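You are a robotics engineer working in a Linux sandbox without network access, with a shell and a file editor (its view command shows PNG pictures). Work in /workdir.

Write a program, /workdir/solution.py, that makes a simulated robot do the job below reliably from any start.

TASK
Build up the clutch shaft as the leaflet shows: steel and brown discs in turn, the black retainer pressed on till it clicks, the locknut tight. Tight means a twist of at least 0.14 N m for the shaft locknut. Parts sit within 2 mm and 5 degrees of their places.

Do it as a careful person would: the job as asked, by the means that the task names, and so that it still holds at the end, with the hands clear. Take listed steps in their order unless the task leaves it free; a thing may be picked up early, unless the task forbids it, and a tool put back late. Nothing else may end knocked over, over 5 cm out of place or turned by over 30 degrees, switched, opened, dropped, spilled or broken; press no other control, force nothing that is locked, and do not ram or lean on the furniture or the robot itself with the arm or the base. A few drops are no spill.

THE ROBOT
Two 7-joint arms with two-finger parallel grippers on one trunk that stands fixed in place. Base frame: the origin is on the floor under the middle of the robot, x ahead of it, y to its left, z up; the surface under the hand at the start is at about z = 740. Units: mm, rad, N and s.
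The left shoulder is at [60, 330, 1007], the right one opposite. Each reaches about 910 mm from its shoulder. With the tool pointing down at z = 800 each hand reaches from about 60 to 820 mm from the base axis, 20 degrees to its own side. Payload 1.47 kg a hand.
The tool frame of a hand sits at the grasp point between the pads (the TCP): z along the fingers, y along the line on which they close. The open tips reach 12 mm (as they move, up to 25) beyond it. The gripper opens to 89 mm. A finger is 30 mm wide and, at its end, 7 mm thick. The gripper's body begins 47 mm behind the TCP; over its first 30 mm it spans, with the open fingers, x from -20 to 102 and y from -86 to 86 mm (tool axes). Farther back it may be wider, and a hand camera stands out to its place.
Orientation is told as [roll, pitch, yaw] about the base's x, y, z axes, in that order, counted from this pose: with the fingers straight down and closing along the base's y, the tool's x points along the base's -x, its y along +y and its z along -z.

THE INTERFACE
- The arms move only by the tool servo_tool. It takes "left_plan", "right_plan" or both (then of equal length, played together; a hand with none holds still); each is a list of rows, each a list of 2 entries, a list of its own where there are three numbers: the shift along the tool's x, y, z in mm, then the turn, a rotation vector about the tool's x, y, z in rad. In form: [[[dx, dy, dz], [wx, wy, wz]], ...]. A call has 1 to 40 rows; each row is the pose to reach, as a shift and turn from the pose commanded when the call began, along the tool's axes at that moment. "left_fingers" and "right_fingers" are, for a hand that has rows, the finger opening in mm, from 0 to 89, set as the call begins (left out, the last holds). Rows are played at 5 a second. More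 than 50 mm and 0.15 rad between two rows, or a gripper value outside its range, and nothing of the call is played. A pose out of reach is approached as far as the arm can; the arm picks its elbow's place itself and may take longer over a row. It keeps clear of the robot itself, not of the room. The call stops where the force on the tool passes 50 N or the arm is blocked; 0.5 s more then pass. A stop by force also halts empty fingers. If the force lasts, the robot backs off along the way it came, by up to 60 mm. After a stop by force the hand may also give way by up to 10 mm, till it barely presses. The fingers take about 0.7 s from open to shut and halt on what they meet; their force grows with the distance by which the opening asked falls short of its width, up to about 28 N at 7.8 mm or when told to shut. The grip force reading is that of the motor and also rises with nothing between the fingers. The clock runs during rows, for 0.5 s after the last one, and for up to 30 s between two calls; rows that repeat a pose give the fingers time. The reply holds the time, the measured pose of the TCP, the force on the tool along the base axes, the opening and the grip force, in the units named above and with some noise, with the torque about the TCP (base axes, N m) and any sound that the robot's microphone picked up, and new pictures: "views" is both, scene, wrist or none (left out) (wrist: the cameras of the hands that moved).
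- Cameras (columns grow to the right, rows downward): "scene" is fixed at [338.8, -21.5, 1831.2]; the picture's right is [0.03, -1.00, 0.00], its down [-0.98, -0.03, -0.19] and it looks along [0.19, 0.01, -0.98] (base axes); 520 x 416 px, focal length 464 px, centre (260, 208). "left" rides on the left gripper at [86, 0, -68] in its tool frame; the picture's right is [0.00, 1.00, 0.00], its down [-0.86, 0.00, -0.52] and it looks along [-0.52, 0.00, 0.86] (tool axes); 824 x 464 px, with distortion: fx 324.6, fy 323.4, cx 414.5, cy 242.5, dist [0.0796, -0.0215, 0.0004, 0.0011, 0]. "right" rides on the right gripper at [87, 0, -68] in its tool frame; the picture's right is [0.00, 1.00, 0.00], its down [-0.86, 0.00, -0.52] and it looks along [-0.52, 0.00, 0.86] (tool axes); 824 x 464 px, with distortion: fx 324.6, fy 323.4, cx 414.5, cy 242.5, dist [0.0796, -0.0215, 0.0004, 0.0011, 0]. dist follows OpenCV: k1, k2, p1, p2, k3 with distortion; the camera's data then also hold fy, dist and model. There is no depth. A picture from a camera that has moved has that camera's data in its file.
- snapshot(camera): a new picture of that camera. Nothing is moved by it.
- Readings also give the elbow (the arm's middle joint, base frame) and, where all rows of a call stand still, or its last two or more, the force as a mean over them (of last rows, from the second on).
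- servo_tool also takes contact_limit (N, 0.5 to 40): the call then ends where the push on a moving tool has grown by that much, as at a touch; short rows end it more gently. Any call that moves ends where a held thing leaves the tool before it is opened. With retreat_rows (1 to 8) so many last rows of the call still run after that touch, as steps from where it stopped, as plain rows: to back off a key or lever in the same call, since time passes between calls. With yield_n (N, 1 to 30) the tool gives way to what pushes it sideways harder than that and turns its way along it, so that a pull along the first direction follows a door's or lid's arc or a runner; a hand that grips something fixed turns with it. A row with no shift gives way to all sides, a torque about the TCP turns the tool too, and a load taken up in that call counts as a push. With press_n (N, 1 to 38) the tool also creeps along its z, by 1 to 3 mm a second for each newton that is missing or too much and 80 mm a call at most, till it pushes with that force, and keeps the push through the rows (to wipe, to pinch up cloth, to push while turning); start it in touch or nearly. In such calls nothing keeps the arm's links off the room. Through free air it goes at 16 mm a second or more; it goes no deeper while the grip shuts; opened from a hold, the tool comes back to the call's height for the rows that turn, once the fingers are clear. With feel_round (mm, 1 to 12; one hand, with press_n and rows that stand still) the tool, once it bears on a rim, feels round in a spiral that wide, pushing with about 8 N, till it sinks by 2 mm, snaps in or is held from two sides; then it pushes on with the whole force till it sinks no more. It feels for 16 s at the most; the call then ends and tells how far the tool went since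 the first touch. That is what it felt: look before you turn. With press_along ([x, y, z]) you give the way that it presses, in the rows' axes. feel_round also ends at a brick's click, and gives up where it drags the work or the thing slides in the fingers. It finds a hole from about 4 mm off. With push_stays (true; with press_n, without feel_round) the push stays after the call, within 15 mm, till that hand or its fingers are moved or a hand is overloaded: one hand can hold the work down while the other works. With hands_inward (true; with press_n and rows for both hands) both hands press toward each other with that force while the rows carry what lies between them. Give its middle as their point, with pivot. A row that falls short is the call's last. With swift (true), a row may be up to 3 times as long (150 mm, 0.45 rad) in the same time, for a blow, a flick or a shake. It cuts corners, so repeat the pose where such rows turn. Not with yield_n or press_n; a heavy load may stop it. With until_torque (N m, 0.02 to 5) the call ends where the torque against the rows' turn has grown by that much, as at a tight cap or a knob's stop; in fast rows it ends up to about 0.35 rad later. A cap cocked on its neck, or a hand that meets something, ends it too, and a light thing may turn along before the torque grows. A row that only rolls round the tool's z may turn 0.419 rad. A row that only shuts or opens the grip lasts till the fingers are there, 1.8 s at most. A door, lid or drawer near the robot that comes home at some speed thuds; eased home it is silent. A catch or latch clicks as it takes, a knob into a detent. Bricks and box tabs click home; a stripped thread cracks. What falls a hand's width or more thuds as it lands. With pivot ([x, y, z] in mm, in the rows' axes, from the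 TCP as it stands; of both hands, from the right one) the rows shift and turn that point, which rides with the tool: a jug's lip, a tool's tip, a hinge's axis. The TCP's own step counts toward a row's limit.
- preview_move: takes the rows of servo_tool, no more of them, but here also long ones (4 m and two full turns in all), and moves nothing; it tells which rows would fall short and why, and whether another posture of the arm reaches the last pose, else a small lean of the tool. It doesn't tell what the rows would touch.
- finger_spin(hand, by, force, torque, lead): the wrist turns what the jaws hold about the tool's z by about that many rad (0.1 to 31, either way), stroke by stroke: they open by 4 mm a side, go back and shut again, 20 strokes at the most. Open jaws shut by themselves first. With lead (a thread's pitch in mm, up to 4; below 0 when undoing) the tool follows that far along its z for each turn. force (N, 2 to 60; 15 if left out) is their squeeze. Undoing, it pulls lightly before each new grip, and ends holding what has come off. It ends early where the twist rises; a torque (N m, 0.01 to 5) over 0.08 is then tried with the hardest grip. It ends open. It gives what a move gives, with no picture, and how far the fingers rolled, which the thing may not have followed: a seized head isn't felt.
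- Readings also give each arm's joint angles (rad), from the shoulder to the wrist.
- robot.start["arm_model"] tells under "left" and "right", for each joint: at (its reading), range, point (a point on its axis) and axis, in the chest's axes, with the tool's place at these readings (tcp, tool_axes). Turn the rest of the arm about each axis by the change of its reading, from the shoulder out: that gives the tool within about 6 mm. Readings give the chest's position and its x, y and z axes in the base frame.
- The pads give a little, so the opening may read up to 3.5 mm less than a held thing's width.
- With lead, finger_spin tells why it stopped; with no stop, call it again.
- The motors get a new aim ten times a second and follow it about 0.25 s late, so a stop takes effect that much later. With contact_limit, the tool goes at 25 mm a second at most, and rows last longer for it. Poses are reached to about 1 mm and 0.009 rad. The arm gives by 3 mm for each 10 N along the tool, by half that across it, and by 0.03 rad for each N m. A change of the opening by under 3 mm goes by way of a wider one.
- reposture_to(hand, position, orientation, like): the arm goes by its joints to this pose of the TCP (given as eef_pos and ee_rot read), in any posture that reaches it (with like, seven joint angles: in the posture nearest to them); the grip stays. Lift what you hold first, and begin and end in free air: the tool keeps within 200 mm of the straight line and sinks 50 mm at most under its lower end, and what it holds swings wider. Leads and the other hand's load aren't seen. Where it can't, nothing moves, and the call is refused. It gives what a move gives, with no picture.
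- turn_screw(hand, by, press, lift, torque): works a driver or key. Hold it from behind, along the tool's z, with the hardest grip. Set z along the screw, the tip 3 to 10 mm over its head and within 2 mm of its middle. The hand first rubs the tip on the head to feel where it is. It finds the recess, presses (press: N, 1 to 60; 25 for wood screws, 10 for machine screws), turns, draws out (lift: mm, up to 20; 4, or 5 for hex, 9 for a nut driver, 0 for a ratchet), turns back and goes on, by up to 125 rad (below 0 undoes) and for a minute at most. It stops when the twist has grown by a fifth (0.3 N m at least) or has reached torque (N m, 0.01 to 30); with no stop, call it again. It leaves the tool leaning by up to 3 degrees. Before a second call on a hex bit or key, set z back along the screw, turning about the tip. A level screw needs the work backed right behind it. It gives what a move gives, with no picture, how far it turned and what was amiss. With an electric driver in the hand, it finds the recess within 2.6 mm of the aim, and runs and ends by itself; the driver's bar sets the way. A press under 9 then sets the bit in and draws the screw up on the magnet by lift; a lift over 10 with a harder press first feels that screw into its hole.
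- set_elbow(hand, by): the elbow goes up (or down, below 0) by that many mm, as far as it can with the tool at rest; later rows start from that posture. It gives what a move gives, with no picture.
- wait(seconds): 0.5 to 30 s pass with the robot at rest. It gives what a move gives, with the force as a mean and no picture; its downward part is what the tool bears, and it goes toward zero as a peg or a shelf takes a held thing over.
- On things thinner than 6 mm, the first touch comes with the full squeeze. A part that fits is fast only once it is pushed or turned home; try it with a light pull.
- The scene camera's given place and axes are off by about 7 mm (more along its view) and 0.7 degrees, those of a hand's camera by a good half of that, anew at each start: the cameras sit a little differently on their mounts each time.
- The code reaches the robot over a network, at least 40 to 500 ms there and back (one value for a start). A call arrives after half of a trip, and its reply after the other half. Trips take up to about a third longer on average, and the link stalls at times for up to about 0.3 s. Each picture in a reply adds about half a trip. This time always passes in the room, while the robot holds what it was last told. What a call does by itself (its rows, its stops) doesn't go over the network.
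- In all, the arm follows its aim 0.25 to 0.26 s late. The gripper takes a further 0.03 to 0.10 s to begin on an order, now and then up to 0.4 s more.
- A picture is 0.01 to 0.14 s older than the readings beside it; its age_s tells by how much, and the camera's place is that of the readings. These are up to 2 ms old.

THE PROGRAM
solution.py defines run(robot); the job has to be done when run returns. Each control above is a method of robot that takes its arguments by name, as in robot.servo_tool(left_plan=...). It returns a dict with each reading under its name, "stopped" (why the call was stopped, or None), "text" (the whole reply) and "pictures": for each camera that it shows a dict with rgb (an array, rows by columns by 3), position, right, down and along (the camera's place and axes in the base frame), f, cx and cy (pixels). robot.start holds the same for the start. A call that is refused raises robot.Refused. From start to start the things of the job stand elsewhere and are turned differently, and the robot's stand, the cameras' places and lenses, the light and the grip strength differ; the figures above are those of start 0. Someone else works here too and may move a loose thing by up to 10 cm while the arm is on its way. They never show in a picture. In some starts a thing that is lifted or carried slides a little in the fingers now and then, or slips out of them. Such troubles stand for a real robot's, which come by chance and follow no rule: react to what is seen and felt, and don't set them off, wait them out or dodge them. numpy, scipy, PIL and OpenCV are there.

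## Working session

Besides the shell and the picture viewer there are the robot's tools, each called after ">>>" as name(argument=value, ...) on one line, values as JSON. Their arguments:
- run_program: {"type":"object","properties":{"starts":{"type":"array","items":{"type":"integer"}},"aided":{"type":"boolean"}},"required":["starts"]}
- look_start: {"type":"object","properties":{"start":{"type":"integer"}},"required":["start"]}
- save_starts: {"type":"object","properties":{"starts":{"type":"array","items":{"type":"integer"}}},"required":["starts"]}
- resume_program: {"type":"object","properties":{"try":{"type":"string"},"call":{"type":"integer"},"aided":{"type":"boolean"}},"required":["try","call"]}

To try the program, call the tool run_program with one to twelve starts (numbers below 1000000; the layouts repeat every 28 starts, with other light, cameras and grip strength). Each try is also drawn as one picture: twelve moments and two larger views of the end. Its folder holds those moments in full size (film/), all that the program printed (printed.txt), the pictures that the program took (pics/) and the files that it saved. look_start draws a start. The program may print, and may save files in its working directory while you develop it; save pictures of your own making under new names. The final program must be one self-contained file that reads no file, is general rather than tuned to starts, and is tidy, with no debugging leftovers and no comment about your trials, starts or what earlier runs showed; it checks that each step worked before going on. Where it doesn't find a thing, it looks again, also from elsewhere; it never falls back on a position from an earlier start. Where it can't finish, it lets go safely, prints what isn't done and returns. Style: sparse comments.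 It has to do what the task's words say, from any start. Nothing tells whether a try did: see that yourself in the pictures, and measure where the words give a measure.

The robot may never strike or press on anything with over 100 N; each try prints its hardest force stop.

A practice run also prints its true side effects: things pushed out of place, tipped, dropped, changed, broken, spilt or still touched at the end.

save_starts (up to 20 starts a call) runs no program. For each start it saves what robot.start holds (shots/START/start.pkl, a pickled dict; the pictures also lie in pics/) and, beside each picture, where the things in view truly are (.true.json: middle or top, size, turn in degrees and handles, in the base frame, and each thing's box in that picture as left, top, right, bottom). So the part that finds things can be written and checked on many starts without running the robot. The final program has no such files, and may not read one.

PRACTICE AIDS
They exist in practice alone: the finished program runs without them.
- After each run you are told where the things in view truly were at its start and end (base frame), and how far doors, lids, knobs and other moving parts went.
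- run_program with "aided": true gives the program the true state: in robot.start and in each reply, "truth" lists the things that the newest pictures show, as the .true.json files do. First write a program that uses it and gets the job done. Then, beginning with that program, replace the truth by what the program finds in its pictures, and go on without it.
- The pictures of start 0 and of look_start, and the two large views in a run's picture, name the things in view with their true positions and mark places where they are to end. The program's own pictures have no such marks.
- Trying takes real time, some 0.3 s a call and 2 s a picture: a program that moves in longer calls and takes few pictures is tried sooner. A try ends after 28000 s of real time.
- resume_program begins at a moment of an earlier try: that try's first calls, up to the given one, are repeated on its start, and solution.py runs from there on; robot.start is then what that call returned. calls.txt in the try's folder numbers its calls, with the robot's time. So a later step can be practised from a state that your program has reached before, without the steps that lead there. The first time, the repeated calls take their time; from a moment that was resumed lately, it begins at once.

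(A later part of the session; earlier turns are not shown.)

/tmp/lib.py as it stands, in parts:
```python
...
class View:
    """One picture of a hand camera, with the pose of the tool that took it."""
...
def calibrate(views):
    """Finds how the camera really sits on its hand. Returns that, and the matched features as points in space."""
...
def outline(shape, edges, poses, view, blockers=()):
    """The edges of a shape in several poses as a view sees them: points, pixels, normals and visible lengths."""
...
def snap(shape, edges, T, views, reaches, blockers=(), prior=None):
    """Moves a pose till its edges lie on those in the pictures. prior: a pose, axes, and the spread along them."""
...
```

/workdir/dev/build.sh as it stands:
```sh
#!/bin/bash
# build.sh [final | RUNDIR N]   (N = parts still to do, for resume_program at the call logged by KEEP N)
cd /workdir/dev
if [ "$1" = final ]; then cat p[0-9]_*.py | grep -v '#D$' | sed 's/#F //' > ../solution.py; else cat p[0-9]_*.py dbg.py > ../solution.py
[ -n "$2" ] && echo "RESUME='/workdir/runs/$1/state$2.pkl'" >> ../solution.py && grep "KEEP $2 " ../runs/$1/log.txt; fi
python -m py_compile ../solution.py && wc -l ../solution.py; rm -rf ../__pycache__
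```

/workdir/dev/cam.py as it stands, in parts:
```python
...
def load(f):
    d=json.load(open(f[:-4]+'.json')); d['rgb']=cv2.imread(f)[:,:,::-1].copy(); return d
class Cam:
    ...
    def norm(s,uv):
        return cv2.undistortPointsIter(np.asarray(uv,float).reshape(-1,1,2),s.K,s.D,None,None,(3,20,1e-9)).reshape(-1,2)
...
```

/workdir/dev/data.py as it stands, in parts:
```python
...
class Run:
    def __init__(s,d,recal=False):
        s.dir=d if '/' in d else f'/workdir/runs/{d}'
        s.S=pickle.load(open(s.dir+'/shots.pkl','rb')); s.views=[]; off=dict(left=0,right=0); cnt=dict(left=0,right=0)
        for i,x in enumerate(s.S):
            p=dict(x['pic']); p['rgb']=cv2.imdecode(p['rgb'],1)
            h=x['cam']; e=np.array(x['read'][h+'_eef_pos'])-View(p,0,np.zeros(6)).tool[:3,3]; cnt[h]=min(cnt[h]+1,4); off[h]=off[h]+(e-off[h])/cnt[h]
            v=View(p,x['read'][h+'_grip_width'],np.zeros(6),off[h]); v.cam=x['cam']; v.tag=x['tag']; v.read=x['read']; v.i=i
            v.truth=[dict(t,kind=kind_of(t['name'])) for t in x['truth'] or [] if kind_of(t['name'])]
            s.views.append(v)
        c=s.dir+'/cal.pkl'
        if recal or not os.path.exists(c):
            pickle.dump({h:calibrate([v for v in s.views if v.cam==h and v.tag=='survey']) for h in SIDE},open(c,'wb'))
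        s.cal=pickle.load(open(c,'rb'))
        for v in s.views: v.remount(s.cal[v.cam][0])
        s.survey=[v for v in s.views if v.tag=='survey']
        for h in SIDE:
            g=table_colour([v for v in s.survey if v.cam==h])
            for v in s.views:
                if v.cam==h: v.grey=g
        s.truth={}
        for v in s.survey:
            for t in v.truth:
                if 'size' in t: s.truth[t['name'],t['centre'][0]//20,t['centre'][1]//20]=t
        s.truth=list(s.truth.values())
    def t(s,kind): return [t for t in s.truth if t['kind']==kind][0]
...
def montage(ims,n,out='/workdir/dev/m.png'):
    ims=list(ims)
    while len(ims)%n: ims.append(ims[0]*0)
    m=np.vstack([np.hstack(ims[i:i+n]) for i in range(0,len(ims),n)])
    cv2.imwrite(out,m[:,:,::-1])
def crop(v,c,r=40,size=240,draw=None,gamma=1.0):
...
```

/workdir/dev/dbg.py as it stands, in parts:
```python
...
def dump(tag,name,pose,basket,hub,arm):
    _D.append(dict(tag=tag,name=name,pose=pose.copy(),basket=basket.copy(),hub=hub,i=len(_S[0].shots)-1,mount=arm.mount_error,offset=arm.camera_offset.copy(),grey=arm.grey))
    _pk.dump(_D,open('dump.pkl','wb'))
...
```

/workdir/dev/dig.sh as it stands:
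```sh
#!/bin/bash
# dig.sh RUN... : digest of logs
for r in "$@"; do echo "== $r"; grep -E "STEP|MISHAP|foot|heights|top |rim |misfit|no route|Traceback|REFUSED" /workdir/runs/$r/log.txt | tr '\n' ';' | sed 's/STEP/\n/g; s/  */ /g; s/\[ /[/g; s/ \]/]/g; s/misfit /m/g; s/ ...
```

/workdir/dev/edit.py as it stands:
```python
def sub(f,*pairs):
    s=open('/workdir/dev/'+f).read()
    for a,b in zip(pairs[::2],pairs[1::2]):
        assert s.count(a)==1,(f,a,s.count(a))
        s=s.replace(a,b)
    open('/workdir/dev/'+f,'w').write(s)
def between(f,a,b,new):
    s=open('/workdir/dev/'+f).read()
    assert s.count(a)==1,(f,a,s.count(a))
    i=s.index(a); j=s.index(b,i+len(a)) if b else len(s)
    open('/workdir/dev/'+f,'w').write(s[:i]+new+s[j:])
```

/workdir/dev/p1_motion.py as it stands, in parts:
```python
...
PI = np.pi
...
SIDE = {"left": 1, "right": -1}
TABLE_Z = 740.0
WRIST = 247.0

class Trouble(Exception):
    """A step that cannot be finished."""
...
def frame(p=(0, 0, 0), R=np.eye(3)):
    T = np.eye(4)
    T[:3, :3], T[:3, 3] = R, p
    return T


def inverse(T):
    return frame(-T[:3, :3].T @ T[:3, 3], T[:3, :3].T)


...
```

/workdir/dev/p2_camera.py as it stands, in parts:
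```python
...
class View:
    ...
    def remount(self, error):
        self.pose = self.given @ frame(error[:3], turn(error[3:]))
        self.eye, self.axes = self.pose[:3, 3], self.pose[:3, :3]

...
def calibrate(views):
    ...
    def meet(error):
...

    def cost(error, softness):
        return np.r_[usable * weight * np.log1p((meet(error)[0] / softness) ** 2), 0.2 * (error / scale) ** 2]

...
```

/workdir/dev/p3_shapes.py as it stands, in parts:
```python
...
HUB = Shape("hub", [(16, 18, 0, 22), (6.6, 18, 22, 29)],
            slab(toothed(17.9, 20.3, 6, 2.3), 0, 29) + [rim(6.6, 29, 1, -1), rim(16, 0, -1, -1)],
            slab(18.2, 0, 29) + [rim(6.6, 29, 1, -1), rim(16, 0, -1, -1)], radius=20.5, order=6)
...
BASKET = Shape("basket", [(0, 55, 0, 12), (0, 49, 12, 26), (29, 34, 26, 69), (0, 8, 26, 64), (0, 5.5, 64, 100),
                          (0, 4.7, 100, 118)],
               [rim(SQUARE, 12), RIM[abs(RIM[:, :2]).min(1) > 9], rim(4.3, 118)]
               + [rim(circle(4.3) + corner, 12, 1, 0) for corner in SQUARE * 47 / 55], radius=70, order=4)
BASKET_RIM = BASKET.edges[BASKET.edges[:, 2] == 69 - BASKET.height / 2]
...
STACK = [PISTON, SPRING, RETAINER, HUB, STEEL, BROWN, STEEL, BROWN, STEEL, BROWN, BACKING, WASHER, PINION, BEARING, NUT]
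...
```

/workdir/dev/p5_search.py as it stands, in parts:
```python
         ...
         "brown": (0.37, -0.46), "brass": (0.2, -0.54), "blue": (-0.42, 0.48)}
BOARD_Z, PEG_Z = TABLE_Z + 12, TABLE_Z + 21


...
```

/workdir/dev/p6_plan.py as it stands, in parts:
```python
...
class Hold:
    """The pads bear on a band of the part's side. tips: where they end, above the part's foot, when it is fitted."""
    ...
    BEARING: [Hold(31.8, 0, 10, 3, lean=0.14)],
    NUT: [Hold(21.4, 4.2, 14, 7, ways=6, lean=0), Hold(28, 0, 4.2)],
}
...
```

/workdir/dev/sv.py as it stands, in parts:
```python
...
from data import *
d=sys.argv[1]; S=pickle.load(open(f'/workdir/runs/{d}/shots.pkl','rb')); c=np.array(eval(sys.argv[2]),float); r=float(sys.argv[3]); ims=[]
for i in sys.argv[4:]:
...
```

>>> run_program(starts=[2,0,3], aided=true)

```text
start 2: the program ran to its end; ended at 679 s after 375 calls; force stops 0; side effects: none; picture: runs/017_start2/film.png
truly, at the start (base frame, mm): clutch piston middle [441.0, 101.0, 751.0], turned -115.0 degrees; green return spring middle [597.0, 281.0, 759.0], turned -16.0 degrees; splined hub middle [684.0, 6.0, 766.0], turned 142.0 degrees; lugged steel disc middle [710.0, 85.0, 762.0], turned -90.0 degrees; brown sintered disc middle [710.0, -125.0, 762.0], turned -90.0 degrees; lugged steel disc middle [640.0, 185.0, 762.0], turned -90.0 degrees; brown sintered disc middle [640.0, -225.0, 762.0], turned -90.0 degrees; lugged steel disc middle [710.0, 285.0, 762.0], turned -90.0 degrees; brown sintered disc middle [710.0, -325.0, 762.0], turned -90.0 degrees; thick backing disc middle [733.0, 185.0, 765.0], turned -90.0 degrees; brass thrust washer middle [530.0, -145.0, 762.0], turned -90.0 degrees; clutch pinion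 middle [629.0, -309.0, 760.0], turned 129.0 degrees; blue sealed bearing middle [476.0, -206.0, 757.0], turned 12.0 degrees; black spring retainer middle [500.0, 288.0, 756.0], turned -130.0 degrees; shaft locknut middle [535.0, -239.0, 759.0], turned -114.0 degrees; clutch basket middle [555.0, -20.0, 811.0], turned -90.0 degrees
truly, at the end (base frame, mm): clutch piston middle [555.0, -20.0, 793.0], turned -68.0 degrees; splined hub middle [555.0, -20.0, 809.0], turned 122.0 degrees; lugged steel disc middle [710.0, 85.0, 762.0], turned -90.0 degrees; brown sintered disc middle [710.0, -125.0, 762.0], turned -90.0 degrees; lugged steel disc middle [551.0, -16.0, 815.0], turned -98.0 degrees; brown sintered disc middle [640.0, -225.0, 762.0], turned -90.0 degrees; lugged steel disc middle [556.0, -20.0, 794.0], turned -90.0 degrees; brown sintered disc middle [556.0, -20.0, 797.0], turned -63.0 degrees; thick backing disc middle [733.0, 185.0, 765.0], turned -90.0 degrees; brass thrust washer middle [530.0, -145.0, 762.0], turned -90.0 degrees; clutch pinion middle [629.0, -309.0, 760.0], turned 129.0 degrees; blue sealed bearing middle [476.0, -206.0, 757.0], turned 12.0 degrees; shaft locknut middle [535.0, -239.0, 759.0], turned -114.0 degrees; teal t-shirt middle [372.0, 703.0, 794.0], its own corners (two of the hem, then the upper outer ends) [[432.0, 709.0, 746.0], [421.0, 735.0, 745.0], [453.0, 703.0, 758.0], [411.0, 798.0, 783.0]], the middle of its top edge [353.0, 752.0, 848.0], 10% lying open; orange cloth middle [561.0, -548.0, 758.0], its own corners [[546.0, -565.0, 741.0], [500.0, -489.0, 741.0], [581.0, -458.0, 741.0], [600.0, -623.0, 741.0]], 26% lying open; grey laundry tote middle [480.0, 690.0, 782.0], turned -180.0 degrees
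Not done: the steel disc is stuck above its seat. Still to fit: steel disc, brown disc, steel disc, brown disc, backing disc, washer, pinion, bearing, locknut.

start 0: the program ran to its end; ended at 1361 s after 810 calls; force stops 0; side effects: none; picture: runs/017_start0/film.png
truly, at the start (base frame, mm): clutch piston middle [452.0, 98.0, 757.0], turned 17.0 degrees; green return spring middle [664.0, 372.0, 747.0], turned 15.0 degrees; splined hub middle [666.0, -56.0, 766.0], turned 124.0 degrees; lugged steel disc middle [710.0, 85.0, 762.0], turned -90.0 degrees; brown sintered disc middle [710.0, -125.0, 762.0], turned -90.0 degrees; lugged steel disc middle [640.0, 185.0, 762.0], turned -90.0 degrees; brown sintered disc middle [640.0, -225.0, 762.0], turned -90.0 degrees; lugged steel disc middle [710.0, 285.0, 762.0], turned -90.0 degrees; brown sintered disc middle [710.0, -325.0, 762.0], turned -90.0 degrees; thick backing disc middle [733.0, 185.0, 765.0], turned -90.0 degrees; brass thrust washer middle [530.0, -145.0, 762.0], turned -90.0 degrees; clutch pinion middle [496.0, -221.0, 760.0], turned 60.0 degrees; blue sealed bearing middle [480.0, -299.0, 757.0], turned -130.0 degrees; black spring retainer middle [381.0, 247.0, 744.0], turned -129.0 degrees; shaft locknut middle [649.0, 2.0, 759.0], turned -162.0 degrees; clutch basket middle [555.0, -20.0, 811.0], turned -90.0 degrees
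truly, at the end (base frame, mm): splined hub middle [555.0, -21.0, 809.0], turned 121.0 degrees; lugged steel disc middle [555.0, -20.0, 800.0], turned -89.0 degrees; lugged steel disc middle [555.0, -21.0, 806.0], turned -90.0 degrees; lugged steel disc middle [555.0, -21.0, 794.0], turned -89.0 degrees; thick backing disc middle [555.0, -21.0, 814.0], turned -91.0 degrees; clutch pinion middle [556.0, -20.0, 834.0], turned 105.0 degrees; blue sealed bearing middle [556.0, -20.0, 847.0], turned -97.0 degrees; shaft locknut middle [649.0, 2.0, 759.0], turned -162.0 degrees; orange cloth middle [561.0, -548.0, 758.0], its own corners [[546.0, -565.0, 741.0], [500.0, -489.0, 741.0], [581.0, -458.0, 741.0], [600.0, -623.0, 741.0]], 26% lying open; grey laundry tote middle [480.0, 690.0, 782.0], turned -180.0 degrees; red t-shirt middle [590.0, 681.0, 796.0], its own corners (two of the hem, then the upper outer ends) [[650.0, 618.0, 745.0], [644.0, 666.0, 746.0], [593.0, 800.0, 745.0], [685.0, 681.0, 745.0]], the middle of its top edge [584.0, 749.0, 817.0], 12% lying open; checked cloth middle [674.0, -537.0, 762.0], its own corners [[727.0, -575.0, 742.0], [708.0, -467.0, 748.0], [653.0, -410.0, 755.0], [653.0, -618.0, 741.0]], 29% lying open
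Trying again: the piston slipped from the fingers.
Trying again: the steel disc slipped from the fingers.
Trying again: the steel disc is not where it was.
Trying again: the locknut was not gripped as meant.
Trying again: the locknut was not gripped as meant.
Trying again: the locknut was not gripped as meant.
Trying again: the locknut was not gripped as meant.
Trying again: the locknut was not gripped as meant.
Trying again: the locknut was not gripped as meant.
Trying again: the locknut was not gripped as meant.
Trying again: the locknut was not gripped as meant.
Trying again: the locknut was not gripped as meant.
Trying again: the locknut was not gripped as meant.
Trying again: the locknut was not gripped as meant.
Trying again: the locknut was not gripped as meant.
Not done: the locknut could not be fitted. Still to fit: locknut.

start 3: the program ran to its end; ended at 1137 s after 699 calls; force stops 0; side effects: none; picture: runs/017_start3/film.png
truly, at the start (base frame, mm): clutch piston middle [618.0, 189.0, 763.0], turned 1.0 degrees; green return spring middle [650.0, 461.0, 754.0], turned -108.0 degrees; splined hub middle [818.0, 345.0, 754.0], turned 128.0 degrees; lugged steel disc middle [710.0, 185.0, 762.0], turned -90.0 degrees; brown sintered disc middle [710.0, -25.0, 762.0], turned -90.0 degrees; lugged steel disc middle [640.0, 285.0, 762.0], turned -90.0 degrees; brown sintered disc middle [640.0, -125.0, 762.0], turned -90.0 degrees; lugged steel disc middle [710.0, 385.0, 762.0], turned -90.0 degrees; brown sintered disc middle [710.0, -225.0, 762.0], turned -90.0 degrees; thick backing disc middle [733.0, 285.0, 765.0], turned -90.0 degrees; brass thrust washer middle [530.0, -45.0, 762.0], turned -90.0 degrees; clutch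 pinion middle [530.0, -259.0, 760.0], turned 67.0 degrees; blue sealed bearing middle [408.0, -185.0, 745.0], turned -14.0 degrees; black spring retainer middle [436.0, 169.0, 744.0], turned 149.0 degrees; shaft locknut middle [439.0, -128.0, 747.0], turned 150.0 degrees; clutch basket middle [555.0, 80.0, 811.0], turned -90.0 degrees
truly, at the end (base frame, mm): splined hub middle [554.0, 80.0, 809.0], turned 123.0 degrees; lugged steel disc middle [555.0, 80.0, 806.0], turned -89.0 degrees; brown sintered disc middle [552.0, 79.0, 818.0], turned -58.0 degrees; lugged steel disc middle [554.0, 80.0, 800.0], turned -90.0 degrees; brown sintered disc middle [554.0, 80.0, 797.0], turned -57.0 degrees; lugged steel disc middle [554.0, 80.0, 794.0], turned -90.0 degrees; brown sintered disc middle [554.0, 80.0, 803.0], turned -63.0 degrees; thick backing disc middle [733.0, 285.0, 765.0], turned -90.0 degrees; brass thrust washer middle [530.0, -45.0, 762.0], turned -90.0 degrees; clutch pinion middle [530.0, -259.0, 760.0], turned 67.0 degrees; blue sealed bearing middle [408.0, -185.0, 745.0], turned -14.0 degrees; shaft locknut middle [439.0, -128.0, 747.0], turned 150.0 degrees; orange cloth middle [561.0, -448.0, 758.0], its own corners [[546.0, -465.0, 741.0], [500.0, -389.0, 741.0], [581.0, -358.0, 741.0], [600.0, -523.0, 741.0]], 26% lying open; checked cloth middle [674.0, -437.0, 762.0], its own corners [[727.0, -475.0, 742.0], [708.0, -367.0, 748.0], [653.0, -310.0, 755.0], [653.0, -518.0, 741.0]], 29% lying open
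Trying again: the piston slipped from the fingers.
Trying again: the piston is not where it was.
Trying again: the piston slipped from the fingers.
Trying again: the piston is not where it was.
Trying again: the spring slipped from the fingers.
Trying again: the spring is not where it was.
Trying again: the steel disc slipped from the fingers.
Not done: the brown disc is stuck above its seat. Still to fit: brown disc, backing disc, washer, pinion, bearing, locknut.
```

```bash
cd /workdir/dev; ./dig.sh 017_start2 017_start0 017_start3
```

```text
== 017_start2

 piston 0; foot 786.1; top -0.2 ;
 spring 0; foot 799.1; top -0.1 ;
 retainer 0; foot 807.2; top 0.2 snap;
 hub 0; foot 828.9; foot 797.9; top 0.5 snap;
 steel 0; m[0.48 -0.09] 0.1; m[0.11 0.05] 0.1; h [16.07 17.38]; h [4.78 4.58]; h [3.78 4.48];
 brown 0; m[-0.88 -0.36] -2.6; m[-0.16 0.4] 2.6; h [1.01 1.5]; h [1.6 1.29];
 steel 0; m[0.33 0.81] -0.1; m[0.46 -0.59] -0.0; m[-0.39 0.05] -0.1; h [1.97 27.87]; rim 829.8; h [18.77 8.47]; h [1.61 25.09]; rim 822.6; h [17.88 7.98]; rim 827.0;

Not done: the steel disc is stuck above its seat. Still to fit: steel disc, brown disc, steel disc, brown disc, backing disc, washer, pinion, bearing, locknut.
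== 017_start0

 piston 0;MISHAP the piston slipped from the fingers;
 piston 1; foot 786.5; top 0.0 ;
 spring 0; foot 800.0; top -0.1 ;
 retainer 0; foot 806.8; top 0.0 snap;
 hub 0; foot 829.0; foot 796.0; top 0.7 ;
 steel 0;MISHAP the steel slipped from the fingers;
 steel 1; m[-0.38 0.27] 0.3; m[0.04 -0.03] -0.5; h [13.61 16.91]; h [4.11 4.09]; h [4.1 4.82];
 brown 0; m[-0.23 0.29] 2.4; m[0.24 -0.27] -19.6; m[-0.09 -0.55] 13.3; m[0.15 0.22] 4.6; h [1.4 1.9]; h [1.5 0.51];
 steel 0; m[-0.22 0.04] 0.1; h [-0.31 -0.41];
 brown 0; m[-1.01 -0.22] -0.5; m[0.01 -0.1] 1.4; h [-0.2 -0.11];
 steel 0;MISHAP the steel is not where it was;
 steel 1; m[-0.22 -0.56] -0.4; m[-0.15 -0.04] 0.2; h [-0.08 0.02];
 brown 0; m[-0.52 -0.51] 2.4; m[0.19 0.16] -19.1; m[0.08 -0.17] 16.0; m[-0.57 -0.05] 0.5; h [-0. 0.2];
 backing 0; m[-0.31 -0.32] -0.1; m[-0.36 0.5] -0.2; m[-0.46 -0.11] 0.4; h [0.19 -0.11];
 washer 0; foot 824.7; top 0.4 snapthud;
 pinion 0; foot 826.4; top 0.3 ;
 bearing 0; foot 842.4; top 0.5 ;
 locknut 0;MISHAP the locknut was not gripped as meant;
 locknut 1;MISHAP the locknut was not gripped as meant;
 locknut 2;MISHAP the locknut was not gripped as meant;
 locknut 3;MISHAP the locknut was not gripped as meant;
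 locknut 4;MISHAP the locknut was not gripped as meant;
 locknut 5;MISHAP the locknut was not gripped as meant;
 locknut 6;MISHAP the locknut was not gripped as meant;
 locknut 7;MISHAP the locknut was not gripped as meant;
 locknut 8;MISHAP the locknut was not gripped as meant;
 locknut 9;MISHAP the locknut was not gripped as meant;
 locknut 10;MISHAP the locknut was not gripped as meant;
 locknut 11;MISHAP the locknut was not gripped as meant;

Trying again: the locknut was not gripped as meant.
Not done: the locknut could not be fitted. Still to fit: locknut.
== 017_start3

 piston 0;MISHAP the piston slipped from the fingers;
 piston 1;MISHAP the piston is not where it was;
 piston 2;MISHAP the piston slipped from the fingers;
 piston 3;MISHAP the piston is not where it was;
 piston 4; foot 786.0; top -0.1 ;
 spring 0;MISHAP the spring slipped from the fingers;
 spring 1;MISHAP the spring is not where it was;
 spring 2; foot 798.0; top -0.3 thud;
 retainer 0; foot 807.3; top 0.1 thudsnap;
 hub 0;
 hub 1; foot 829.9; foot 797.1; top 0.3 thudsnap;
 steel 0;MISHAP the steel slipped from the fingers;
 steel 1; m[0.84 -0.05] 0.5; m[-1.24 0.18] 0.2; m[1. -0.02] 0.4; m[-0.87 0.25] -0.2; h [3.79 4.19]; h [3.69 3.69];
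 brown 0; m[-0.55 -0.13] -1.5; m[0.38 -0.46] 1.5; m[-0.01 -0.04] -0.7; h [0.82 0.72]; h [2.22 0.52];
 steel 0; m[0.85 -0.32] 0.3; m[-0.63 -0.3] -0.2; m[0.61 0.24] 0.1; m[0.34 0.22] -0.2; h [12.1 -0.3]; h [-0.3 -0.2]; h [-0.4 -0.42];
 brown 0; m[-0.8 -0.75] 1.7; m[-0.12 0.06] -6.3; m[-0.03 -0.24] 1.3; h [-0.11 -0.01];
 steel 0; m[-1.16 -0.67] -0.6; m[0.65 2.42] 0.4; m[-0.67 -1.5] -0.1; m[0.45 -1.11] -0.2; h [0.21 -0.09];
 brown 0; m[-0.58 0.1] -0.9; m[-0.03 -0.11] -0.1; h [0.89 -2.91]; rim 824.3; h [0.6 -0.41]; h [0. -3.12]; rim 824.5;

Trying again: the steel disc slipped from the fingers.
Not done: the brown disc is stuck above its seat. Still to fit: brown disc, backing disc, washer, pinion, bearing, locknut.
```

```bash
cd /workdir; grep -A22 "STEP locknut 0" runs/017_start0/log.txt | cut -c1-200 | tail -13; echo; awk '/KEEP 9 /{p=1} p' runs/017_start2/log.txt | sed -n '14,62p' | cut -c1-200
```

```text
      #644 pic 105 left
  before locknut [649.29   2.31 759.  ] tilt 0 yaw 18 m 0.52 | err [0.29 0.31 0.  ] true tilt 0 dyaw 0.4
      #645 1093s l servo [647.9, 2.0, 805.5] [-0.004, -0.005, -2.824] F [0.6, -0.3, -0.6] w 35.6 0.1 q [ 0.56  0.9  -0.09  0.08  0.79] 
      #646 1096s l servo [649.1, 2.0, 784.7] [-0.004, -0.005, -2.824] F [-0.3, -0.5, -0.2] w 35.6 0.1 q [ 0.56  0.93 -0.09  0.08  0.79] 
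      #647 1098s l servo [649.1, 2.2, 784.6] [0.005, -0.007, -2.824] F [0.1, -0.1, 0.0] w 27.4 27.8 q [ 0.56  0.92 -0.08  0.09  0.78] 
      #648 1099s l servo [649.1, 2.2, 784.6] [0.005, -0.007, -2.824] F [0.0, -0.1, 0.7] w 35.7 0.1 q [ 0.56  0.92 -0.08  0.09  0.78] 
      #649 1101s l servo [649.5, 1.7, 828.5] [-0.002, -0.003, -2.815] F [0.0, 0.6, -0.8] w 35.7 0.0 q [ 0.56  0.87 -0.09  0.08  0.8 ] 
MISHAP the locknut was not gripped as meant
STEP locknut 1
      #651 1105s l servo [636.1, 49.2, 872.0] [-0.002, -0.002, 1.852] F [0.3, -0.1, -0.5] w 89.0 0.1 q [ 0.31  0.68  0.21 -0.15 -0.76] 
      #652 pic 106 left
      #654 1108s l servo [601.2, 80.3, 841.2] [-0.562, 0.224, 1.395] F [-0.3, -0.5, 0.3] w 89.0 0.0 q [ 0.18  0.39  0.2  -0.3  -1.03] 
      #655 pic 107 left

      #276 480s l servo [639.2, 185.3, 778.5] [0.004, -0.002, 1.572] F [0.2, 0.7, -0.7] w 82.3 0.0 q [ 0.53  0.69 -0.35  0.29 -1.51] 
      #277 482s l servo [639.1, 185.3, 778.8] [0.002, -0.002, 1.572] F [-0.1, 0.0, -0.8] w 68.1 27.6 q [ 0.53  0.69 -0.35  0.29 -1.5 ] 
      #278 484s l servo [640.4, 185.4, 829.0] [0.002, -0.002, 1.572] F [0.2, -0.3, 1.1] w 68.1 27.6 q [ 0.54  0.61 -0.36  0.25 -1.48] 
      #280 488s l servo [554.4, -19.6, 898.7] [0.002, -0.002, 1.572] F [-0.2, -0.3, -0.6] w 68.1 27.3 q [ 0.86  0.54 -0.31  0.17 -1.06] 
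      #281 pic 47 left
  in hand 1 [0.64 0.74 0.42 0.23] moved [-0.01 -0.01  0.    0.38 -0.14 -2.45] steel disc [554.45 -19.92 884.65] tilt 1 yaw 1 m 0.74 | err [0.45 0.08 1.65] true tilt 1 dyaw 0.7
  hover basket [555.35 -18.86 811.01] tilt 0 yaw 0 m 0.54 | err [0.35 1.14 0.01] true tilt 0 dyaw 0.1
      #283 489s l servo [554.5, -18.3, 888.3] [-0.016, -0.005, 1.564] F [0.0, 0.4, 0.1] w 68.1 27.2 q [ 0.86  0.54 -0.31  0.16 -1.06] 
      #284 494s l servo [554.3, -19.2, 840.8] [-0.016, -0.004, 1.564] F [0.6, -0.1, 0.1] w 68.1 27.9 q [ 0.88  0.6  -0.32  0.21 -1.09] 
      #285 pic 48 left
  hover hub [555.35 -18.15 808.5 ] tilt 0 yaw 117 m 0.44 | err [ 0.35  1.85 -0.5 ] true tilt 0 dyaw -1.8
   basket [0.19 0.41] hub [0.48 1.22] was [0.43 0.46]
   misfit [0.33 0.81] -0.1
      #286 495s l servo [555.3, -18.2, 841.0] [-0.016, -0.005, 1.564] F [-0.1, -0.5, 0.4] w 68.1 27.3 q [ 0.88  0.6  -0.32  0.2  -1.09] 
      #287 496s l servo [555.2, -18.2, 841.0] [-0.016, -0.005, 1.564] F [-0.5, 0.4, -1.2] w 68.1 28.0 q [ 0.88  0.6  -0.32  0.2  -1.09] 
      #288 497s l servo [554.1, -18.9, 841.1] [-0.016, -0.005, 1.564] F [0.1, -0.7, 0.2] w 68.1 27.8 q [ 0.88  0.6  -0.32  0.2  -1.08] 
      #289 498s l servo [554.6, -17.8, 841.1] [-0.016, -0.005, 1.564] F [0.3, 0.3, -0.4] w 68.1 27.9 q [ 0.88  0.6  -0.32  0.2  -1.09] 
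      #290 500s l servo [554.2, -19.1, 841.0] [-0.016, -0.005, 1.564] F [0.3, 0.1, 0.0] w 68.1 28.0 q [ 0.88  0.6  -0.32  0.2  -1.08] 
      #291 501s l servo [554.6, -17.8, 840.8] [-0.016, -0.005, 1.564] F [-0.5, -0.1, 0.2] w 68.1 27.9 q [ 0.88  0.6  -0.32  0.2  -1.09] 
      #292 pic 49 left
  hover hub [555.5  -18.63 808.5 ] tilt 0 yaw 118 m 0.49 | err [ 0.5   1.37 -0.5 ] true tilt 0 dyaw -0.9
   basket [ 0.31 -0.81] hub [ 0.62 -0.38] was [ 0.46 -0.71]
   misfit [ 0.46 -0.59] -0.0
      #293 502s l servo [555.2, -18.2, 840.6] [-0.016, -0.005, 1.564] F [-0.8, -0.7, -0.3] w 68.1 27.7 q [ 0.87  0.6  -0.32  0.2  -1.09] 
      #294 pic 50 left
  hover hub [555.42 -18.19 808.5 ] tilt 0 yaw 118 m 0.47 | err [ 0.42  1.81 -0.5 ] true tilt 0 dyaw -1.5
   basket [-0.55 -0.26] hub [-0.22  0.37] was [-0.38 -0.35]
   misfit [-0.39  0.05] -0.1
      #295 504s l servo [555.1, -18.1, 840.6] [-0.016, -0.005, 1.555] F [-0.2, 0.4, -0.8] w 74.8 0.1 q [ 0.87  0.6  -0.32  0.2  -1.09] 
      #296 505s l servo [555.1, -18.2, 840.6] [-0.016, -0.005, 1.555] F [-0.9, -0.2, 0.0] w 74.8 0.0 q [ 0.87  0.6  -0.32  0.2  -1.09] 
      #297 507s l servo [555.8, -18.3, 907.7] [-0.017, -0.005, 1.555] F [0.2, 0.0, -0.6] w 74.8 0.1 q [ 0.87  0.52 -0.32  0.16 -1.07] 
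      #299 511s l servo [517.3, -38.0, 907.8] [-0.005, 0.0, -3.14] F [0.2, -0.2, -0.2] w 29.5 0.0 q [ 1.12  0.5  -0.55  0.28  0.5 ] 
      #300 512s l servo [517.9, -38.8, 859.7] [-0.003, 0.0, 3.142] F [0.0, 0.5, 0.6] w 29.5 0.0 q [ 1.13  0.57 -0.55  0.34  0.47] 
      #301 515s l servo [516.8, -38.1, 839.0] [-0.005, 0.0, -3.142] F [-0.5, 0.2, 0.5] w 29.5 0.0 q [ 1.12  0.59 -0.53  0.35  0.46] 
      #302 517s l servo [516.8, -42.8, 839.3] [-0.005, 0.0, -3.142] F [0.5, 0.9, -0.4] w 29.5 0.0 q [ 1.12  0.6  -0.53  0.35  0.47] stopped in row 8 (left hand): touch
      #303 519s l servo [516.9, -42.8, 828.5] [-0.005, 0.0, -3.142] F [-0.4, 0.4, 1.3] w 29.5 0.2 q [ 1.11  0.62 -0.52  0.36  0.46] stopped in row 7 (left hand): touch
      #304 521s l servo [517.3, -42.6, 907.6] [-0.005, 0.0, -3.142] F [-0.3, 0.5, -0.8] w 29.5 0.0 q [ 1.12  0.51 -0.55  0.28  0.51] 
      #305 523s l servo [593.5, -38.2, 859.9] [0.002, -0.004, -3.14] F [0.2, 0.3, -0.5] w 29.5 0.0 q [ 0.94  0.78 -0.51  0.39  0.4 ] 
      #306 525s l servo [594.4, -37.4, 854.4] [0.002, -0.004, -3.14] F [0.3, 0.8, 1.7] w 29.5 0.5 q [ 0.94  0.79 -0.5   0.39  0.4 ] stopped in row 5 (left hand): touch
      #307 526s l servo [593.9, -37.8, 907.7] [0.002, -0.002, -3.14] F [-0.8, -0.2, -0.1] w 29.5 0.1 q [ 0.93  0.73 -0.51  0.36  0.42] 
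   heights [ 1.97 27.87]
      #309 528s l servo [554.8, -18.8, 908.3] [0.004, -0.002, -3.14] F [-0.7, -0.4, 0.2] w 42.4 0.1 q [ 1.02  0.57 -0.54  0.31  0.43] 
      #310 534s l servo [556.2, -19.8, 846.4] [0.007, 0.002, -3.142] F [-0.5, -0.2, 5.4] w 43.3 1.7 q [ 1.    0.64 -0.5   0.35  0.4 ] 
      #311 535s l servo [555.0, -18.6, 907.5] [0.002, -0.002, -3.14] F [0.7, 0.0, 0.0] w 42.1 0.1 q [ 1.03  0.57 -0.55  0.32  0.42] 
      #313 539s l servo [554.8, -19.0, 907.8] [-0.002, -0.004, 1.576] F [0.9, 1.4, -0.7] w 42.1 0.0 q [ 0.83  0.52 -0.28  0.15 -1.04] 
      #314 545s l servo [557.6, -19.0, 853.7] [-0.005, -0.002, 1.576] F [1.5, 0.4, 2.4] w 42.8 0.7 q [ 0.81  0.59 -0.25  0.16 -1.05] stopped in row 27 (left hand): touch
      #315 547s l servo [555.5, -18.8, 907.6] [-0.002, -0.004, 1.576] F [0.3, 0.0, -0.4] w 42.5 0.0 q [ 0.81  0.52 -0.25  0.13 -1.03] 
   rim 829.8
      #317 548s l servo [574.0, -57.3, 906.7] [-0.002, -0.002, 1.569] F [-0.2, -0.3, 0.2] w 29.5 0.0 q [ 0.79  0.67 -0.22  0.14 -1.  ] 
```

```bash
cd /workdir/dev
cat > t_z.py <<'E'
from data import *
for d in sys.argv[1:]:
    S=pickle.load(open(f'/workdir/runs/{d}/shots.pkl','rb')); D=pickle.load(open(f'/workdir/runs/{d}/dump.pkl','rb'))
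    def view(i,mount,off):
        x=S[i]; p=dict(x['pic']); p['rgb']=cv2.imdecode(p['rgb'],1); return View(p,x['read'][x['cam']+'_grip_width'],mount,off)
    for h,idx in (('left',range(8)),('right',range(8,16))):
        off=np.zeros(3); V=[]
        for n,i in enumerate(idx):
            off=off+(np.array(S[i]['read'][h+'_eef_pos'])-view(i,np.zeros(6),0).tool[:3,3]-off)/min(n+1,4); V.append(view(i,np.zeros(6),off))
        e,P=calibrate(V)
        b=P[abs(P[:,2]-752)<4]; t=P[abs(P[:,2]-740)<4]
        print(d,h,'cal',e[:3],e[3:]*1000,'off',off,'board',len(b),np.median(b[:,2]).round(2),'table',len(t),np.median(t[:,2]).round(2))
        out=[]
        for x in D:
            if x['tag']!='hand' or S[x['i']]['cam']!=h: continue
            v=view(x['i'],x['mount'],x['offset']); sh=[s for s in STACK if s.name==x['name']][0]; g=v.tool@x['pose']
            T=snap(sh,sh.edges,g,[v],(2,1.5,1,.6,.4,.4),prior=(g,v.tool[:3,:3],[3,3,3,.02,.03,.05]))
            out.append(f"{sh.name[:5]}{(inverse(v.tool)@T-x['pose'])[:3,3].round(1)}")
        print('    ',' '.join(out).replace('  ',' '))
E
python t_z.py 017_start2 017_start0 017_start3
```

```text
017_start2 left cal [ 1.11 -0.46  4.37] [-2.09  4.54 -1.69] off [-0.22  0.94  0.08] board 234 753.38 table 16 740.93
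     pisto[-0.6 -0.4 0.3] sprin[-1.3 -0.1 0.3] retai[-2. -0.2 0.8] hub[-0.4 0. -0.6] steel[ 0.3 -0.2 -1.7] steel[ 0.3 -0.1 -2.4]
017_start2 right cal [ 1.24  3.56 -2.31] [-1.05 -3.74  2.49] off [-0.54  0.31 -0.2 ] board 118 752.74 table 43 742.76
     brown[0.1 0.2 0.1]
017_start0 left cal [0.64 3.27 3.53] [-0.47 -2.81  0.25] off [-0.3  -0.67  0.03] board 234 752.33 table 16 741.33
     pisto[0.2 0.1 0.6] sprin[-0.2 0.2 -0.4] retai[-1.7 0.2 1.1] steel[ 0.4 0.1 -1.6] steel[-0.3 0.2 -1.2] steel[ 0.3 0.2 -1.4] backi[ 0.6 0.2 -1.2] washe[-0.2 0.1 -0.6]
017_start0 right cal [ 4.97  1.06 -6.06] [ 1.37 -2.1   3.91] off [ 0.08 -0.38 -0.14] board 109 752.52 table 55 742.32
     hub[-0.8 -0.1 0.9] brown[ 0.1 -0.1 -0. ] brown[-0.5 -0.  0.1] brown[-0.1 -0.1 -0.2] pinio[ 0.9 0.1 -1.5] beari[-2. -0.2 1.9]
017_start3 left cal [ 1.17  0.3  -3.5 ] [-5.28 -0.32  1.87] off [-0.82 -0.19 -0.13] board 194 751.89 table 45 739.57
     pisto[-0.6 0.3 0.8] sprin[ 0.6 0.4 -1.3] retai[-1.6 0.4 0.9] hub[-1.9 0.4 1.8] hub[-0.6 0.4 0.5] steel[ 0.1 0.4 -0.8] steel[ 0.4 0.4 -0.5] steel[ 0.6 0.4 -0.7]
017_start3 right cal [-1.53 -0.94 -4.54] [-4.66  8.71 -2.61] off [-0.34 -0.41  0.11] board 110 752.34 table 64 742.06
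     brown[-0.8 0.5 -0.1] brown[-0.9 0.5 -0.2] brown[-0.3 0.5 0. ]
```

```bash
cd /workdir/dev; cat > /tmp/e2.py <<'E'
from edit import *
sub('p1_motion.py','TABLE_Z = 740.0\n','TABLE_Z, BOARD_Z, PEG_Z = 740.0, 752.0, 761.0\n')
sub('p5_search.py','BOARD_Z, PEG_Z = TABLE_Z + 12, TABLE_Z + 21\n','')
between('p2_camera.py','    def cost(error, softness):',None,'''    def misses(error):
        gap, points, parallax = meet(error)
        return np.r_[gap, (points[:, 2] - BOARD_Z) * parallax / 2]

    def cost(error):
        return weights @ np.log1p((misses(error) / 0.4) ** 2) + 0.2 * ((error / scale) ** 2).sum()

    def solve(error):
        for softness in (2.0, 0.8, 0.4):
            for _ in range(6):
                miss = misses(error)
                J = np.stack([(misses(error + 0.01 * e) - miss) / 0.01 for e in np.diag(scale)], 1)
                w = weights / (softness ** 2 + miss ** 2)
                pull = J.T @ (w * miss) + 0.2 * error / scale
                error = error - scale * np.linalg.solve(J.T @ (J * w[:, None]) + 0.2 * np.eye(6), pull)
        return error

    gap, points, parallax = meet(np.zeros(6))
    usable = (abs(gap) < 15) & (parallax > 0) & (points[:, 2] > TABLE_Z - 50)
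    if usable.sum() < 40:
        raise Trouble("a hand camera sees too little to be calibrated")
    weights = np.r_[usable * weight, 0 * weight]
    error = min(map(solve, np.r_[np.zeros((1, 6)), np.diag(scale), -np.diag(scale)]), key=cost)
    # The features on the board then fix the height.
    gap, points, parallax = meet(error)
    weights = np.r_[usable * weight, ((abs(gap) < 0.8) & (parallax > 0.15) & (abs(points[:, 2] - BOARD_Z) < 5)) * weight]
    error = solve(error)
    for view in views:
        view.remount(error)
    gap, points, parallax = meet(error)
    return error, points[(abs(gap) < 0.8) & (parallax > 0.15)]
''')
sub('p6_plan.py','Hold(21.4, 4.2, 14, 7, ways=6, lean=0)','Hold(24.4, 4.2, 14, 6.5, ways=6, offset=PI / 6, lean=0)')
E
PYTHONPATH=. python /tmp/e2.py; sed -i "s/v=view(x\['i'\],x\['mount'\],x\['offset'\])/v=view(x['i'],e,x['offset'])/" t_z.py; python t_z.py 017_start2 017_start0 017_start3
```

```text
017_start2 left cal [ 1.15 -1.41  5.13] [-3.06  4.35 -1.86] off [-0.22  0.94  0.08] board 239 752.2 table 17 739.91
     pisto[ 0.1 -0.1 0.2] sprin[-0.2 -0.1 -0.3] retai[-1.6 -0.1 1.9] hub[-0.1 0.  0.5] steel[ 0.7 -0.2 -0.7] steel[ 0.6 -0.1 -1.3]
017_start2 right cal [ 1.28  3.44 -2.19] [-1.09 -3.83  2.44] off [-0.54  0.31 -0.2 ] board 121 752.79 table 44 742.64
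     brown[0.1 0.2 0.2]
017_start0 left cal [0.67 3.03 3.84] [-0.64 -2.89  0.26] off [-0.3  -0.67  0.03] board 232 751.98 table 18 741.21
     pisto[-0.  0.2 1.1] sprin[-0.2 0.2 -0. ] retai[-1.6 0.2 1.4] steel[ 0.5 0.2 -1.2] steel[-0.3 0.2 -0.9] steel[ 0.3 0.2 -1. ] backi[ 0.6 0.2 -0.8] washe[-0.1 0.2 -0.2]
017_start0 right cal [ 4.95  0.9  -5.91] [ 1.3  -2.09  3.84] off [ 0.08 -0.38 -0.14] board 109 752.38 table 55 742.17
     hub[-0.7 -0.1 1.1] brown[ 0.2 -0.1 0.2] brown[-0.4 -0.  0.3] brown[-0. -0.1 -0. ] pinio[ 1.  0.1 -1.3] beari[-1.9 -0.2 2.1]
017_start3 left cal [ 1.04  0.51 -3.61] [-4.96  0.03  2.04] off [-0.82 -0.19 -0.13] board 194 752.01 table 44 739.75
     pisto[-0.6 0.2 0.6] sprin[ 0.4 0.3 -1.3] retai[-1.7 0.3 0.8] hub[-2.  0.3 1.6] hub[-0.7 0.3 0.3] steel[-0.  0.3 -1. ] steel[ 0.3 0.3 -0.7] steel[ 0.5 0.3 -0.9]
017_start3 right cal [-1.47 -1.03 -4.47] [-4.75  8.56 -2.68] off [-0.34 -0.41  0.11] board 113 752.3 table 64 742.0
     brown[-0.8 0.5 -0. ] brown[-0.8 0.6 -0.1] brown[-0.3 0.6 0.2]
```

```bash
cd /workdir/dev; awk '/KEEP 6 /{p=1} p' ../runs/017_start3/log.txt | sed -n '9,40p' | cut -c1-190; cat > t_cl.py <<'E'
from data import *
d=sys.argv[1]
S=pickle.load(open(f'/workdir/runs/{d}/shots.pkl','rb')); D=pickle.load(open(f'/workdir/runs/{d}/dump.pkl','rb')); ims=[]
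for x in D:
    if x['tag']!='close' or str(x['i']) not in sys.argv[2:]: continue
    s=S[x['i']]; p=dict(s['pic']); p['rgb']=cv2.imdecode(p['rgb'],1); v=View(p,s['read'][s['cam']+'_grip_width'],x['mount'],x['offset'])
    sh=[q for q in STACK if q.name==x['name']][0]; g=v.tool@x['pose']
    disc=snap(sh,sh.edges,g,[v],(.7,.5,.4),[(BASKET.rings[3:],x['basket'])],(g,v.tool[:3,:3],[1,1,.05,.01,.01,.01]))
    b=snap(BASKET,BASKET_RIM,x['basket'],[v],(1,.6,.4),[(sh.rings,disc),(HUB.rings,x['hub'])],(x['basket'],np.eye(3),[1,1,.01,1e-4,1e-4,1e-3]))
    h0=frame([*b[:2,3],808.5],x['hub'][:3,:3]); bl=[(sh.rings,disc),(BASKET.rings,b)]
    h=snap(HUB,HUB.edges,h0,[v],(.8,.6,.4),bl,(h0,np.eye(3),[.5,.5,.01,1e-4,1e-4,.2]))
    dr=[]
    for q,e,T,B,c in ((sh,sh.edges,disc,[(BASKET.rings[3:],b)],(255,0,0)),(BASKET,BASKET_RIM,b,[(sh.rings,disc),(HUB.rings,h)],(0,255,0)),(HUB,HUB.edges,h,bl,(0,200,255))):
        P,uv,n,w=outline(q,e,T[None],v,B); dr.append((P[0][w[0]>0],c))
    ims+=[crop(v,disc[:3,3],42,600,gamma=.7),crop(v,disc[:3,3],42,600,dr,gamma=.7)]
    print(x['i'],disc[:3,3],b[:2,3],h[:2,3],[(t['name'][:12],t['centre'],t['yaw']) for t in s['truth'] if 'size' in t and np.linalg.norm((t['centre']-b[:3,3])[:2])<5])
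montage(ims,2)
E
```

```text
  plan right 0.59 True 69.2 [ 0.07  0.   -1.    0.    0.   19.67]
      #618 974s r servo [708.1, -27.4, 826.4] [0.0, 0.066, -2.609] F [0.2, 0.6, 0.1] w 68.6 0.1 q [ 0.55  1.02 -0.24  0.23 -0.19] 
      #619 pic 109 right
  before brown disc [710.47 -24.89 762.52] tilt 0 yaw 30 m 0.60 | err [0.47 0.11 0.52] true tilt 0 dyaw 0.3
      #620 975s r servo [709.1, -26.6, 803.8] [0.0, 0.068, -2.618] F [0.2, 0.1, 0.7] w 68.6 0.1 q [ 0.55  1.05 -0.24  0.23 -0.18] 
      #621 977s r servo [710.1, -25.6, 781.8] [0.002, 0.068, -2.616] F [0.7, 0.6, -1.4] w 68.6 0.1 q [ 0.57  1.09 -0.27  0.28 -0.2 ] 
      #622 979s r servo [710.5, -25.9, 782.3] [-0.003, 0.075, -2.616] F [-0.5, -0.1, 2.6] w 51.4 23.6 q [ 0.57  1.09 -0.27  0.28 -0.21] 
      #623 981s r servo [708.7, -27.4, 831.7] [0.0, 0.068, -2.616] F [-0.1, 1.0, -0.2] w 51.4 23.7 q [ 0.57  1.02 -0.28  0.26 -0.19] 
      #625 985s r servo [554.7, 79.1, 903.1] [0.0, 0.072, -2.053] F [0.1, 0.0, -1.0] w 51.4 24.2 q [ 0.82  0.6  -0.18  0.15 -0.49] 
      #626 pic 110 right
  in hand 1 [0.43 0.55 0.31 0.32] moved [-0.01 -0.01 -0.    0.26  0.45 -0.56] brown disc [555.48  79.39 883.81] tilt 1 yaw 70 m 0.55 | err [ 0.48 -0.61  0.81] true tilt 0 dyaw -1.2
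  hover basket [555.37  79.28 811.  ] tilt 0 yaw -1 m 0.51 | err [ 0.37 -0.72  0.  ] true tilt 0 dyaw -0.6
  hover hub [555.95  79.36 808.5 ] tilt 0 yaw 179 m 0.45 | err [ 0.95 -0.64 -0.5 ] true tilt 0 dyaw -0.1
      #628 987s r servo [555.2, 79.2, 894.7] [-0.002, 0.065, -2.243] F [0.4, -1.1, -0.7] w 51.4 23.3 q [ 0.85  0.61 -0.22  0.16 -0.3 ] 
      #629 991s r servo [554.9, 78.9, 844.8] [-0.002, 0.065, -2.243] F [-0.1, 0.4, 0.1] w 51.4 23.5 q [ 0.84  0.67 -0.2   0.17 -0.31] 
      #630 pic 111 right
  hover hub [555.24  79.05 808.5 ] tilt 0 yaw 179 m 0.31 | err [ 0.24 -0.95 -0.5 ] true tilt 0 dyaw -0.4
   basket [-0.63  0.16] hub [-0.52  0.05] was [-0.36  0.24]
   misfit [-0.58  0.1 ] -0.9
      #631 993s r servo [554.7, 79.1, 845.0] [-0.002, 0.064, -2.258] F [0.2, -0.3, -0.4] w 51.4 23.7 q [ 0.84  0.67 -0.2   0.17 -0.3 ] 
      #632 994s r servo [554.8, 79.1, 845.0] [-0.002, 0.064, -2.258] F [-0.2, 0.1, -0.5] w 51.4 24.0 q [ 0.84  0.67 -0.2   0.17 -0.3 ] 
      #633 995s r servo [554.1, 78.8, 845.2] [-0.002, 0.064, -2.258] F [0.0, 0.0, 0.1] w 51.4 23.8 q [ 0.84  0.67 -0.2   0.17 -0.3 ] 
      #634 996s r servo [554.3, 78.9, 845.0] [-0.002, 0.066, -2.258] F [-0.3, 0.4, 0.9] w 51.4 23.9 q [ 0.84  0.67 -0.2   0.17 -0.3 ] 
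      #635 pic 112 right
  hover hub [555.12  78.87 808.5 ] tilt 0 yaw 179 m 0.31 | err [ 0.12 -1.13 -0.5 ] true tilt 1 dyaw -0.4
   basket [-0.12  0.02] hub [ 0.06 -0.24] was [0.36 0.16]
   misfit [-0.03 -0.11] -0.1
      #636 998s r servo [553.9, 78.8, 844.0] [-0.01, 0.066, -2.258] F [-0.9, -0.1, 0.0] w 62.3 0.0 q [ 0.84  0.67 -0.2   0.18 -0.3 ] 
      #637 999s r servo [553.9, 78.8, 843.9] [-0.01, 0.066, -2.258] F [0.0, -0.2, 0.4] w 62.3 0.2 q [ 0.84  0.67 -0.2   0.18 -0.3 ] 
      #638 1001s r servo [553.8, 79.0, 907.0] [-0.009, 0.066, -2.258] F [-0.7, 0.7, 0.8] w 62.3 0.0 q [ 0.83  0.59 -0.2   0.15 -0.28] 
      #640 1003s r servo [517.3, 59.4, 908.2] [-0.002, 0.0, 3.131] F [-1.0, 0.6, -0.2] w 29.8 0.0 q [ 1.01  0.52 -0.39  0.21  0.58] 
      #641 1004s r servo [518.1, 60.2, 860.1] [-0.002, -0.002, 3.131] F [-0.1, 0.2, 0.8] w 29.8 0.0 q [ 1.    0.58 -0.37  0.24  0.57] 
```

```bash
cd /workdir/dev; python t_cl.py 017_start3 112 && for r in 015_start0 015_start2 015_start3 017_start0 017_start2 017_start3; do echo $r; awk '/STEP/{s=$2} /before/{n=0} /servo/{n++; if(n==3&&(s=="brown"||s=="steel")){match($0,/w [0-9.]+ [0-9.]+/); printf "\n %s %s %s", s, $7, substr($0,RSTART,RLENGTH)}} /heights/{printf " %s", $0} /MISHAP/{printf " M"} /STEP/{n=10}' ../runs/$r/log.txt | sed 's/  */ /g; s/heights//g' | cut -c1-100; echo; done
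```

```text
112 [555.06  79.11 825.49] [554.94  79.13] [555.12  78.87] [('clutch pisto', [555.0, 80.0, 793.0], -46.0), ('green return', [555.0, 80.0, 800.0], -148.0), ('splined hub', [555.0, 80.0, 809.0], 119.0), ('lugged steel', [556.0, 80.0, 806.0], -90.0), ('brown sinter', [555.0, 79.0, 825.0], -61.0), ('lugged steel', [554.0, 80.0, 800.0], -90.0), ('brown sinter', [555.0, 79.0, 797.0], -57.0), ('lugged steel', [555.0, 80.0, 794.0], -90.0), ('brown sinter', [555.0, 80.0, 803.0], -62.0), ('clutch baske', [555.0, 80.0, 811.0], -90.0)]
015_start0
 M M
 steel 779.0] w 68.2 27.4  [4.01 3.81]
 brown 782.2] w 53.1 28.4  [0.68 0.89]
 steel 779.9] w 67.9 28.0  [-0.19 -0.28]
 brown 782.8] w 53.0 28.2  [ 7.91 -3.11]  [-2.89 1.12]
 steel 780.2] w 68.0 28.1
 steel 772.9] w 67.5 27.9  [ 4. -0.1]  [ 0.02 -0.18]
 brown 783.6] w 53.0 28.0  [0.08 0.18]  [0.2 0.12] M M M M M M M M M M M M

015_start2

 steel 780.3] w 67.9 27.8  [ 4.01 15.41]  [4.49 4.9 ]
 brown 782.7] w 53.2 28.1  [1.38 1.4 ]
 steel 779.1] w 67.8 27.7  [-0.21 9.31]  [-0.29 -0.2 ]
 brown 782.6] w 53.2 27.9  [2.53 0.01]  [-0.38 -0.08]
 steel 779.3] w 68.0 27.7  [4.92 3.12]  [-0.18 -0.45]
 brown 782.5] w 53.5 28.1  [0.09 0.1 ]  [0.13 0.01] M M M M M M M M M M M M

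015_start3

 steel 779.6] w 67.8 23.6  [ 8.78 17.18]  [3.88 4.08]
 brown 782.3] w 53.1 23.7 M
 brown 782.2] w 55.1 23.9  [1.41 1.91]
 steel 780.8] w 68.1 23.9  [-0.24 -0.29]
 brown 782.8] w 53.2 23.9  [-0.09 -0.39]
 steel 778.8] w 67.8 23.7  [0.23 0.02]
 brown 782.9] w 54.0 23.6  [0.2 6.98]  [ 0.61 -0.5 ]  [0.17 0. ] M M M M M M M M M M M M

017_start0
 M
 steel 779.2] w 67.9 27.6 M
 steel 779.0] w 68.0 27.5  [13.61 16.91]  [4.11 4.09]  [4.1 4.82]
 brown 781.2] w 53.2 27.8  [1.4 1.9]  [1.5 0.51]
 steel 778.0] w 67.8 28.0  [-0.31 -0.41]
 brown 781.8] w 53.2 27.7  [-0.2 -0.11] M
 steel 778.9] w 67.9 27.6  [-0.08 0.02]
 brown 781.1] w 53.2 28.1  [-0. 0.2]  [ 0.19 -0.11] M M M M M M M M M M M M

017_start2

 steel 778.1] w 68.0 27.7  [16.07 17.38]  [4.78 4.58]  [3.78 4.48]
 brown 780.9] w 53.1 28.0  [1.01 1.5 ]  [1.6 1.29]
 steel 778.8] w 68.1 27.6  [ 1.97 27.87]  [18.77 8.47]  [ 1.61 25.09]  [17.88 7.98]

017_start3
 M M M M M M
 steel 778.5] w 68.0 23.6 M
 steel 778.5] w 68.2 23.1  [3.79 4.19]  [3.69 3.69]
 brown 783.0] w 53.4 24.1  [0.82 0.72]  [2.22 0.52]
 steel 778.6] w 68.1 23.8  [12.1 -0.3]  [-0.3 -0.2]  [-0.4 -0.42]
 brown 780.7] w 53.3 23.9  [-0.11 -0.01]
 steel 778.6] w 67.8 24.2  [ 0.21 -0.09]
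 brown 782.3] w 51.4 23.6  [ 0.89 -2.91]  [ 0.6 -0.41]  [ 0. -3.12]
```

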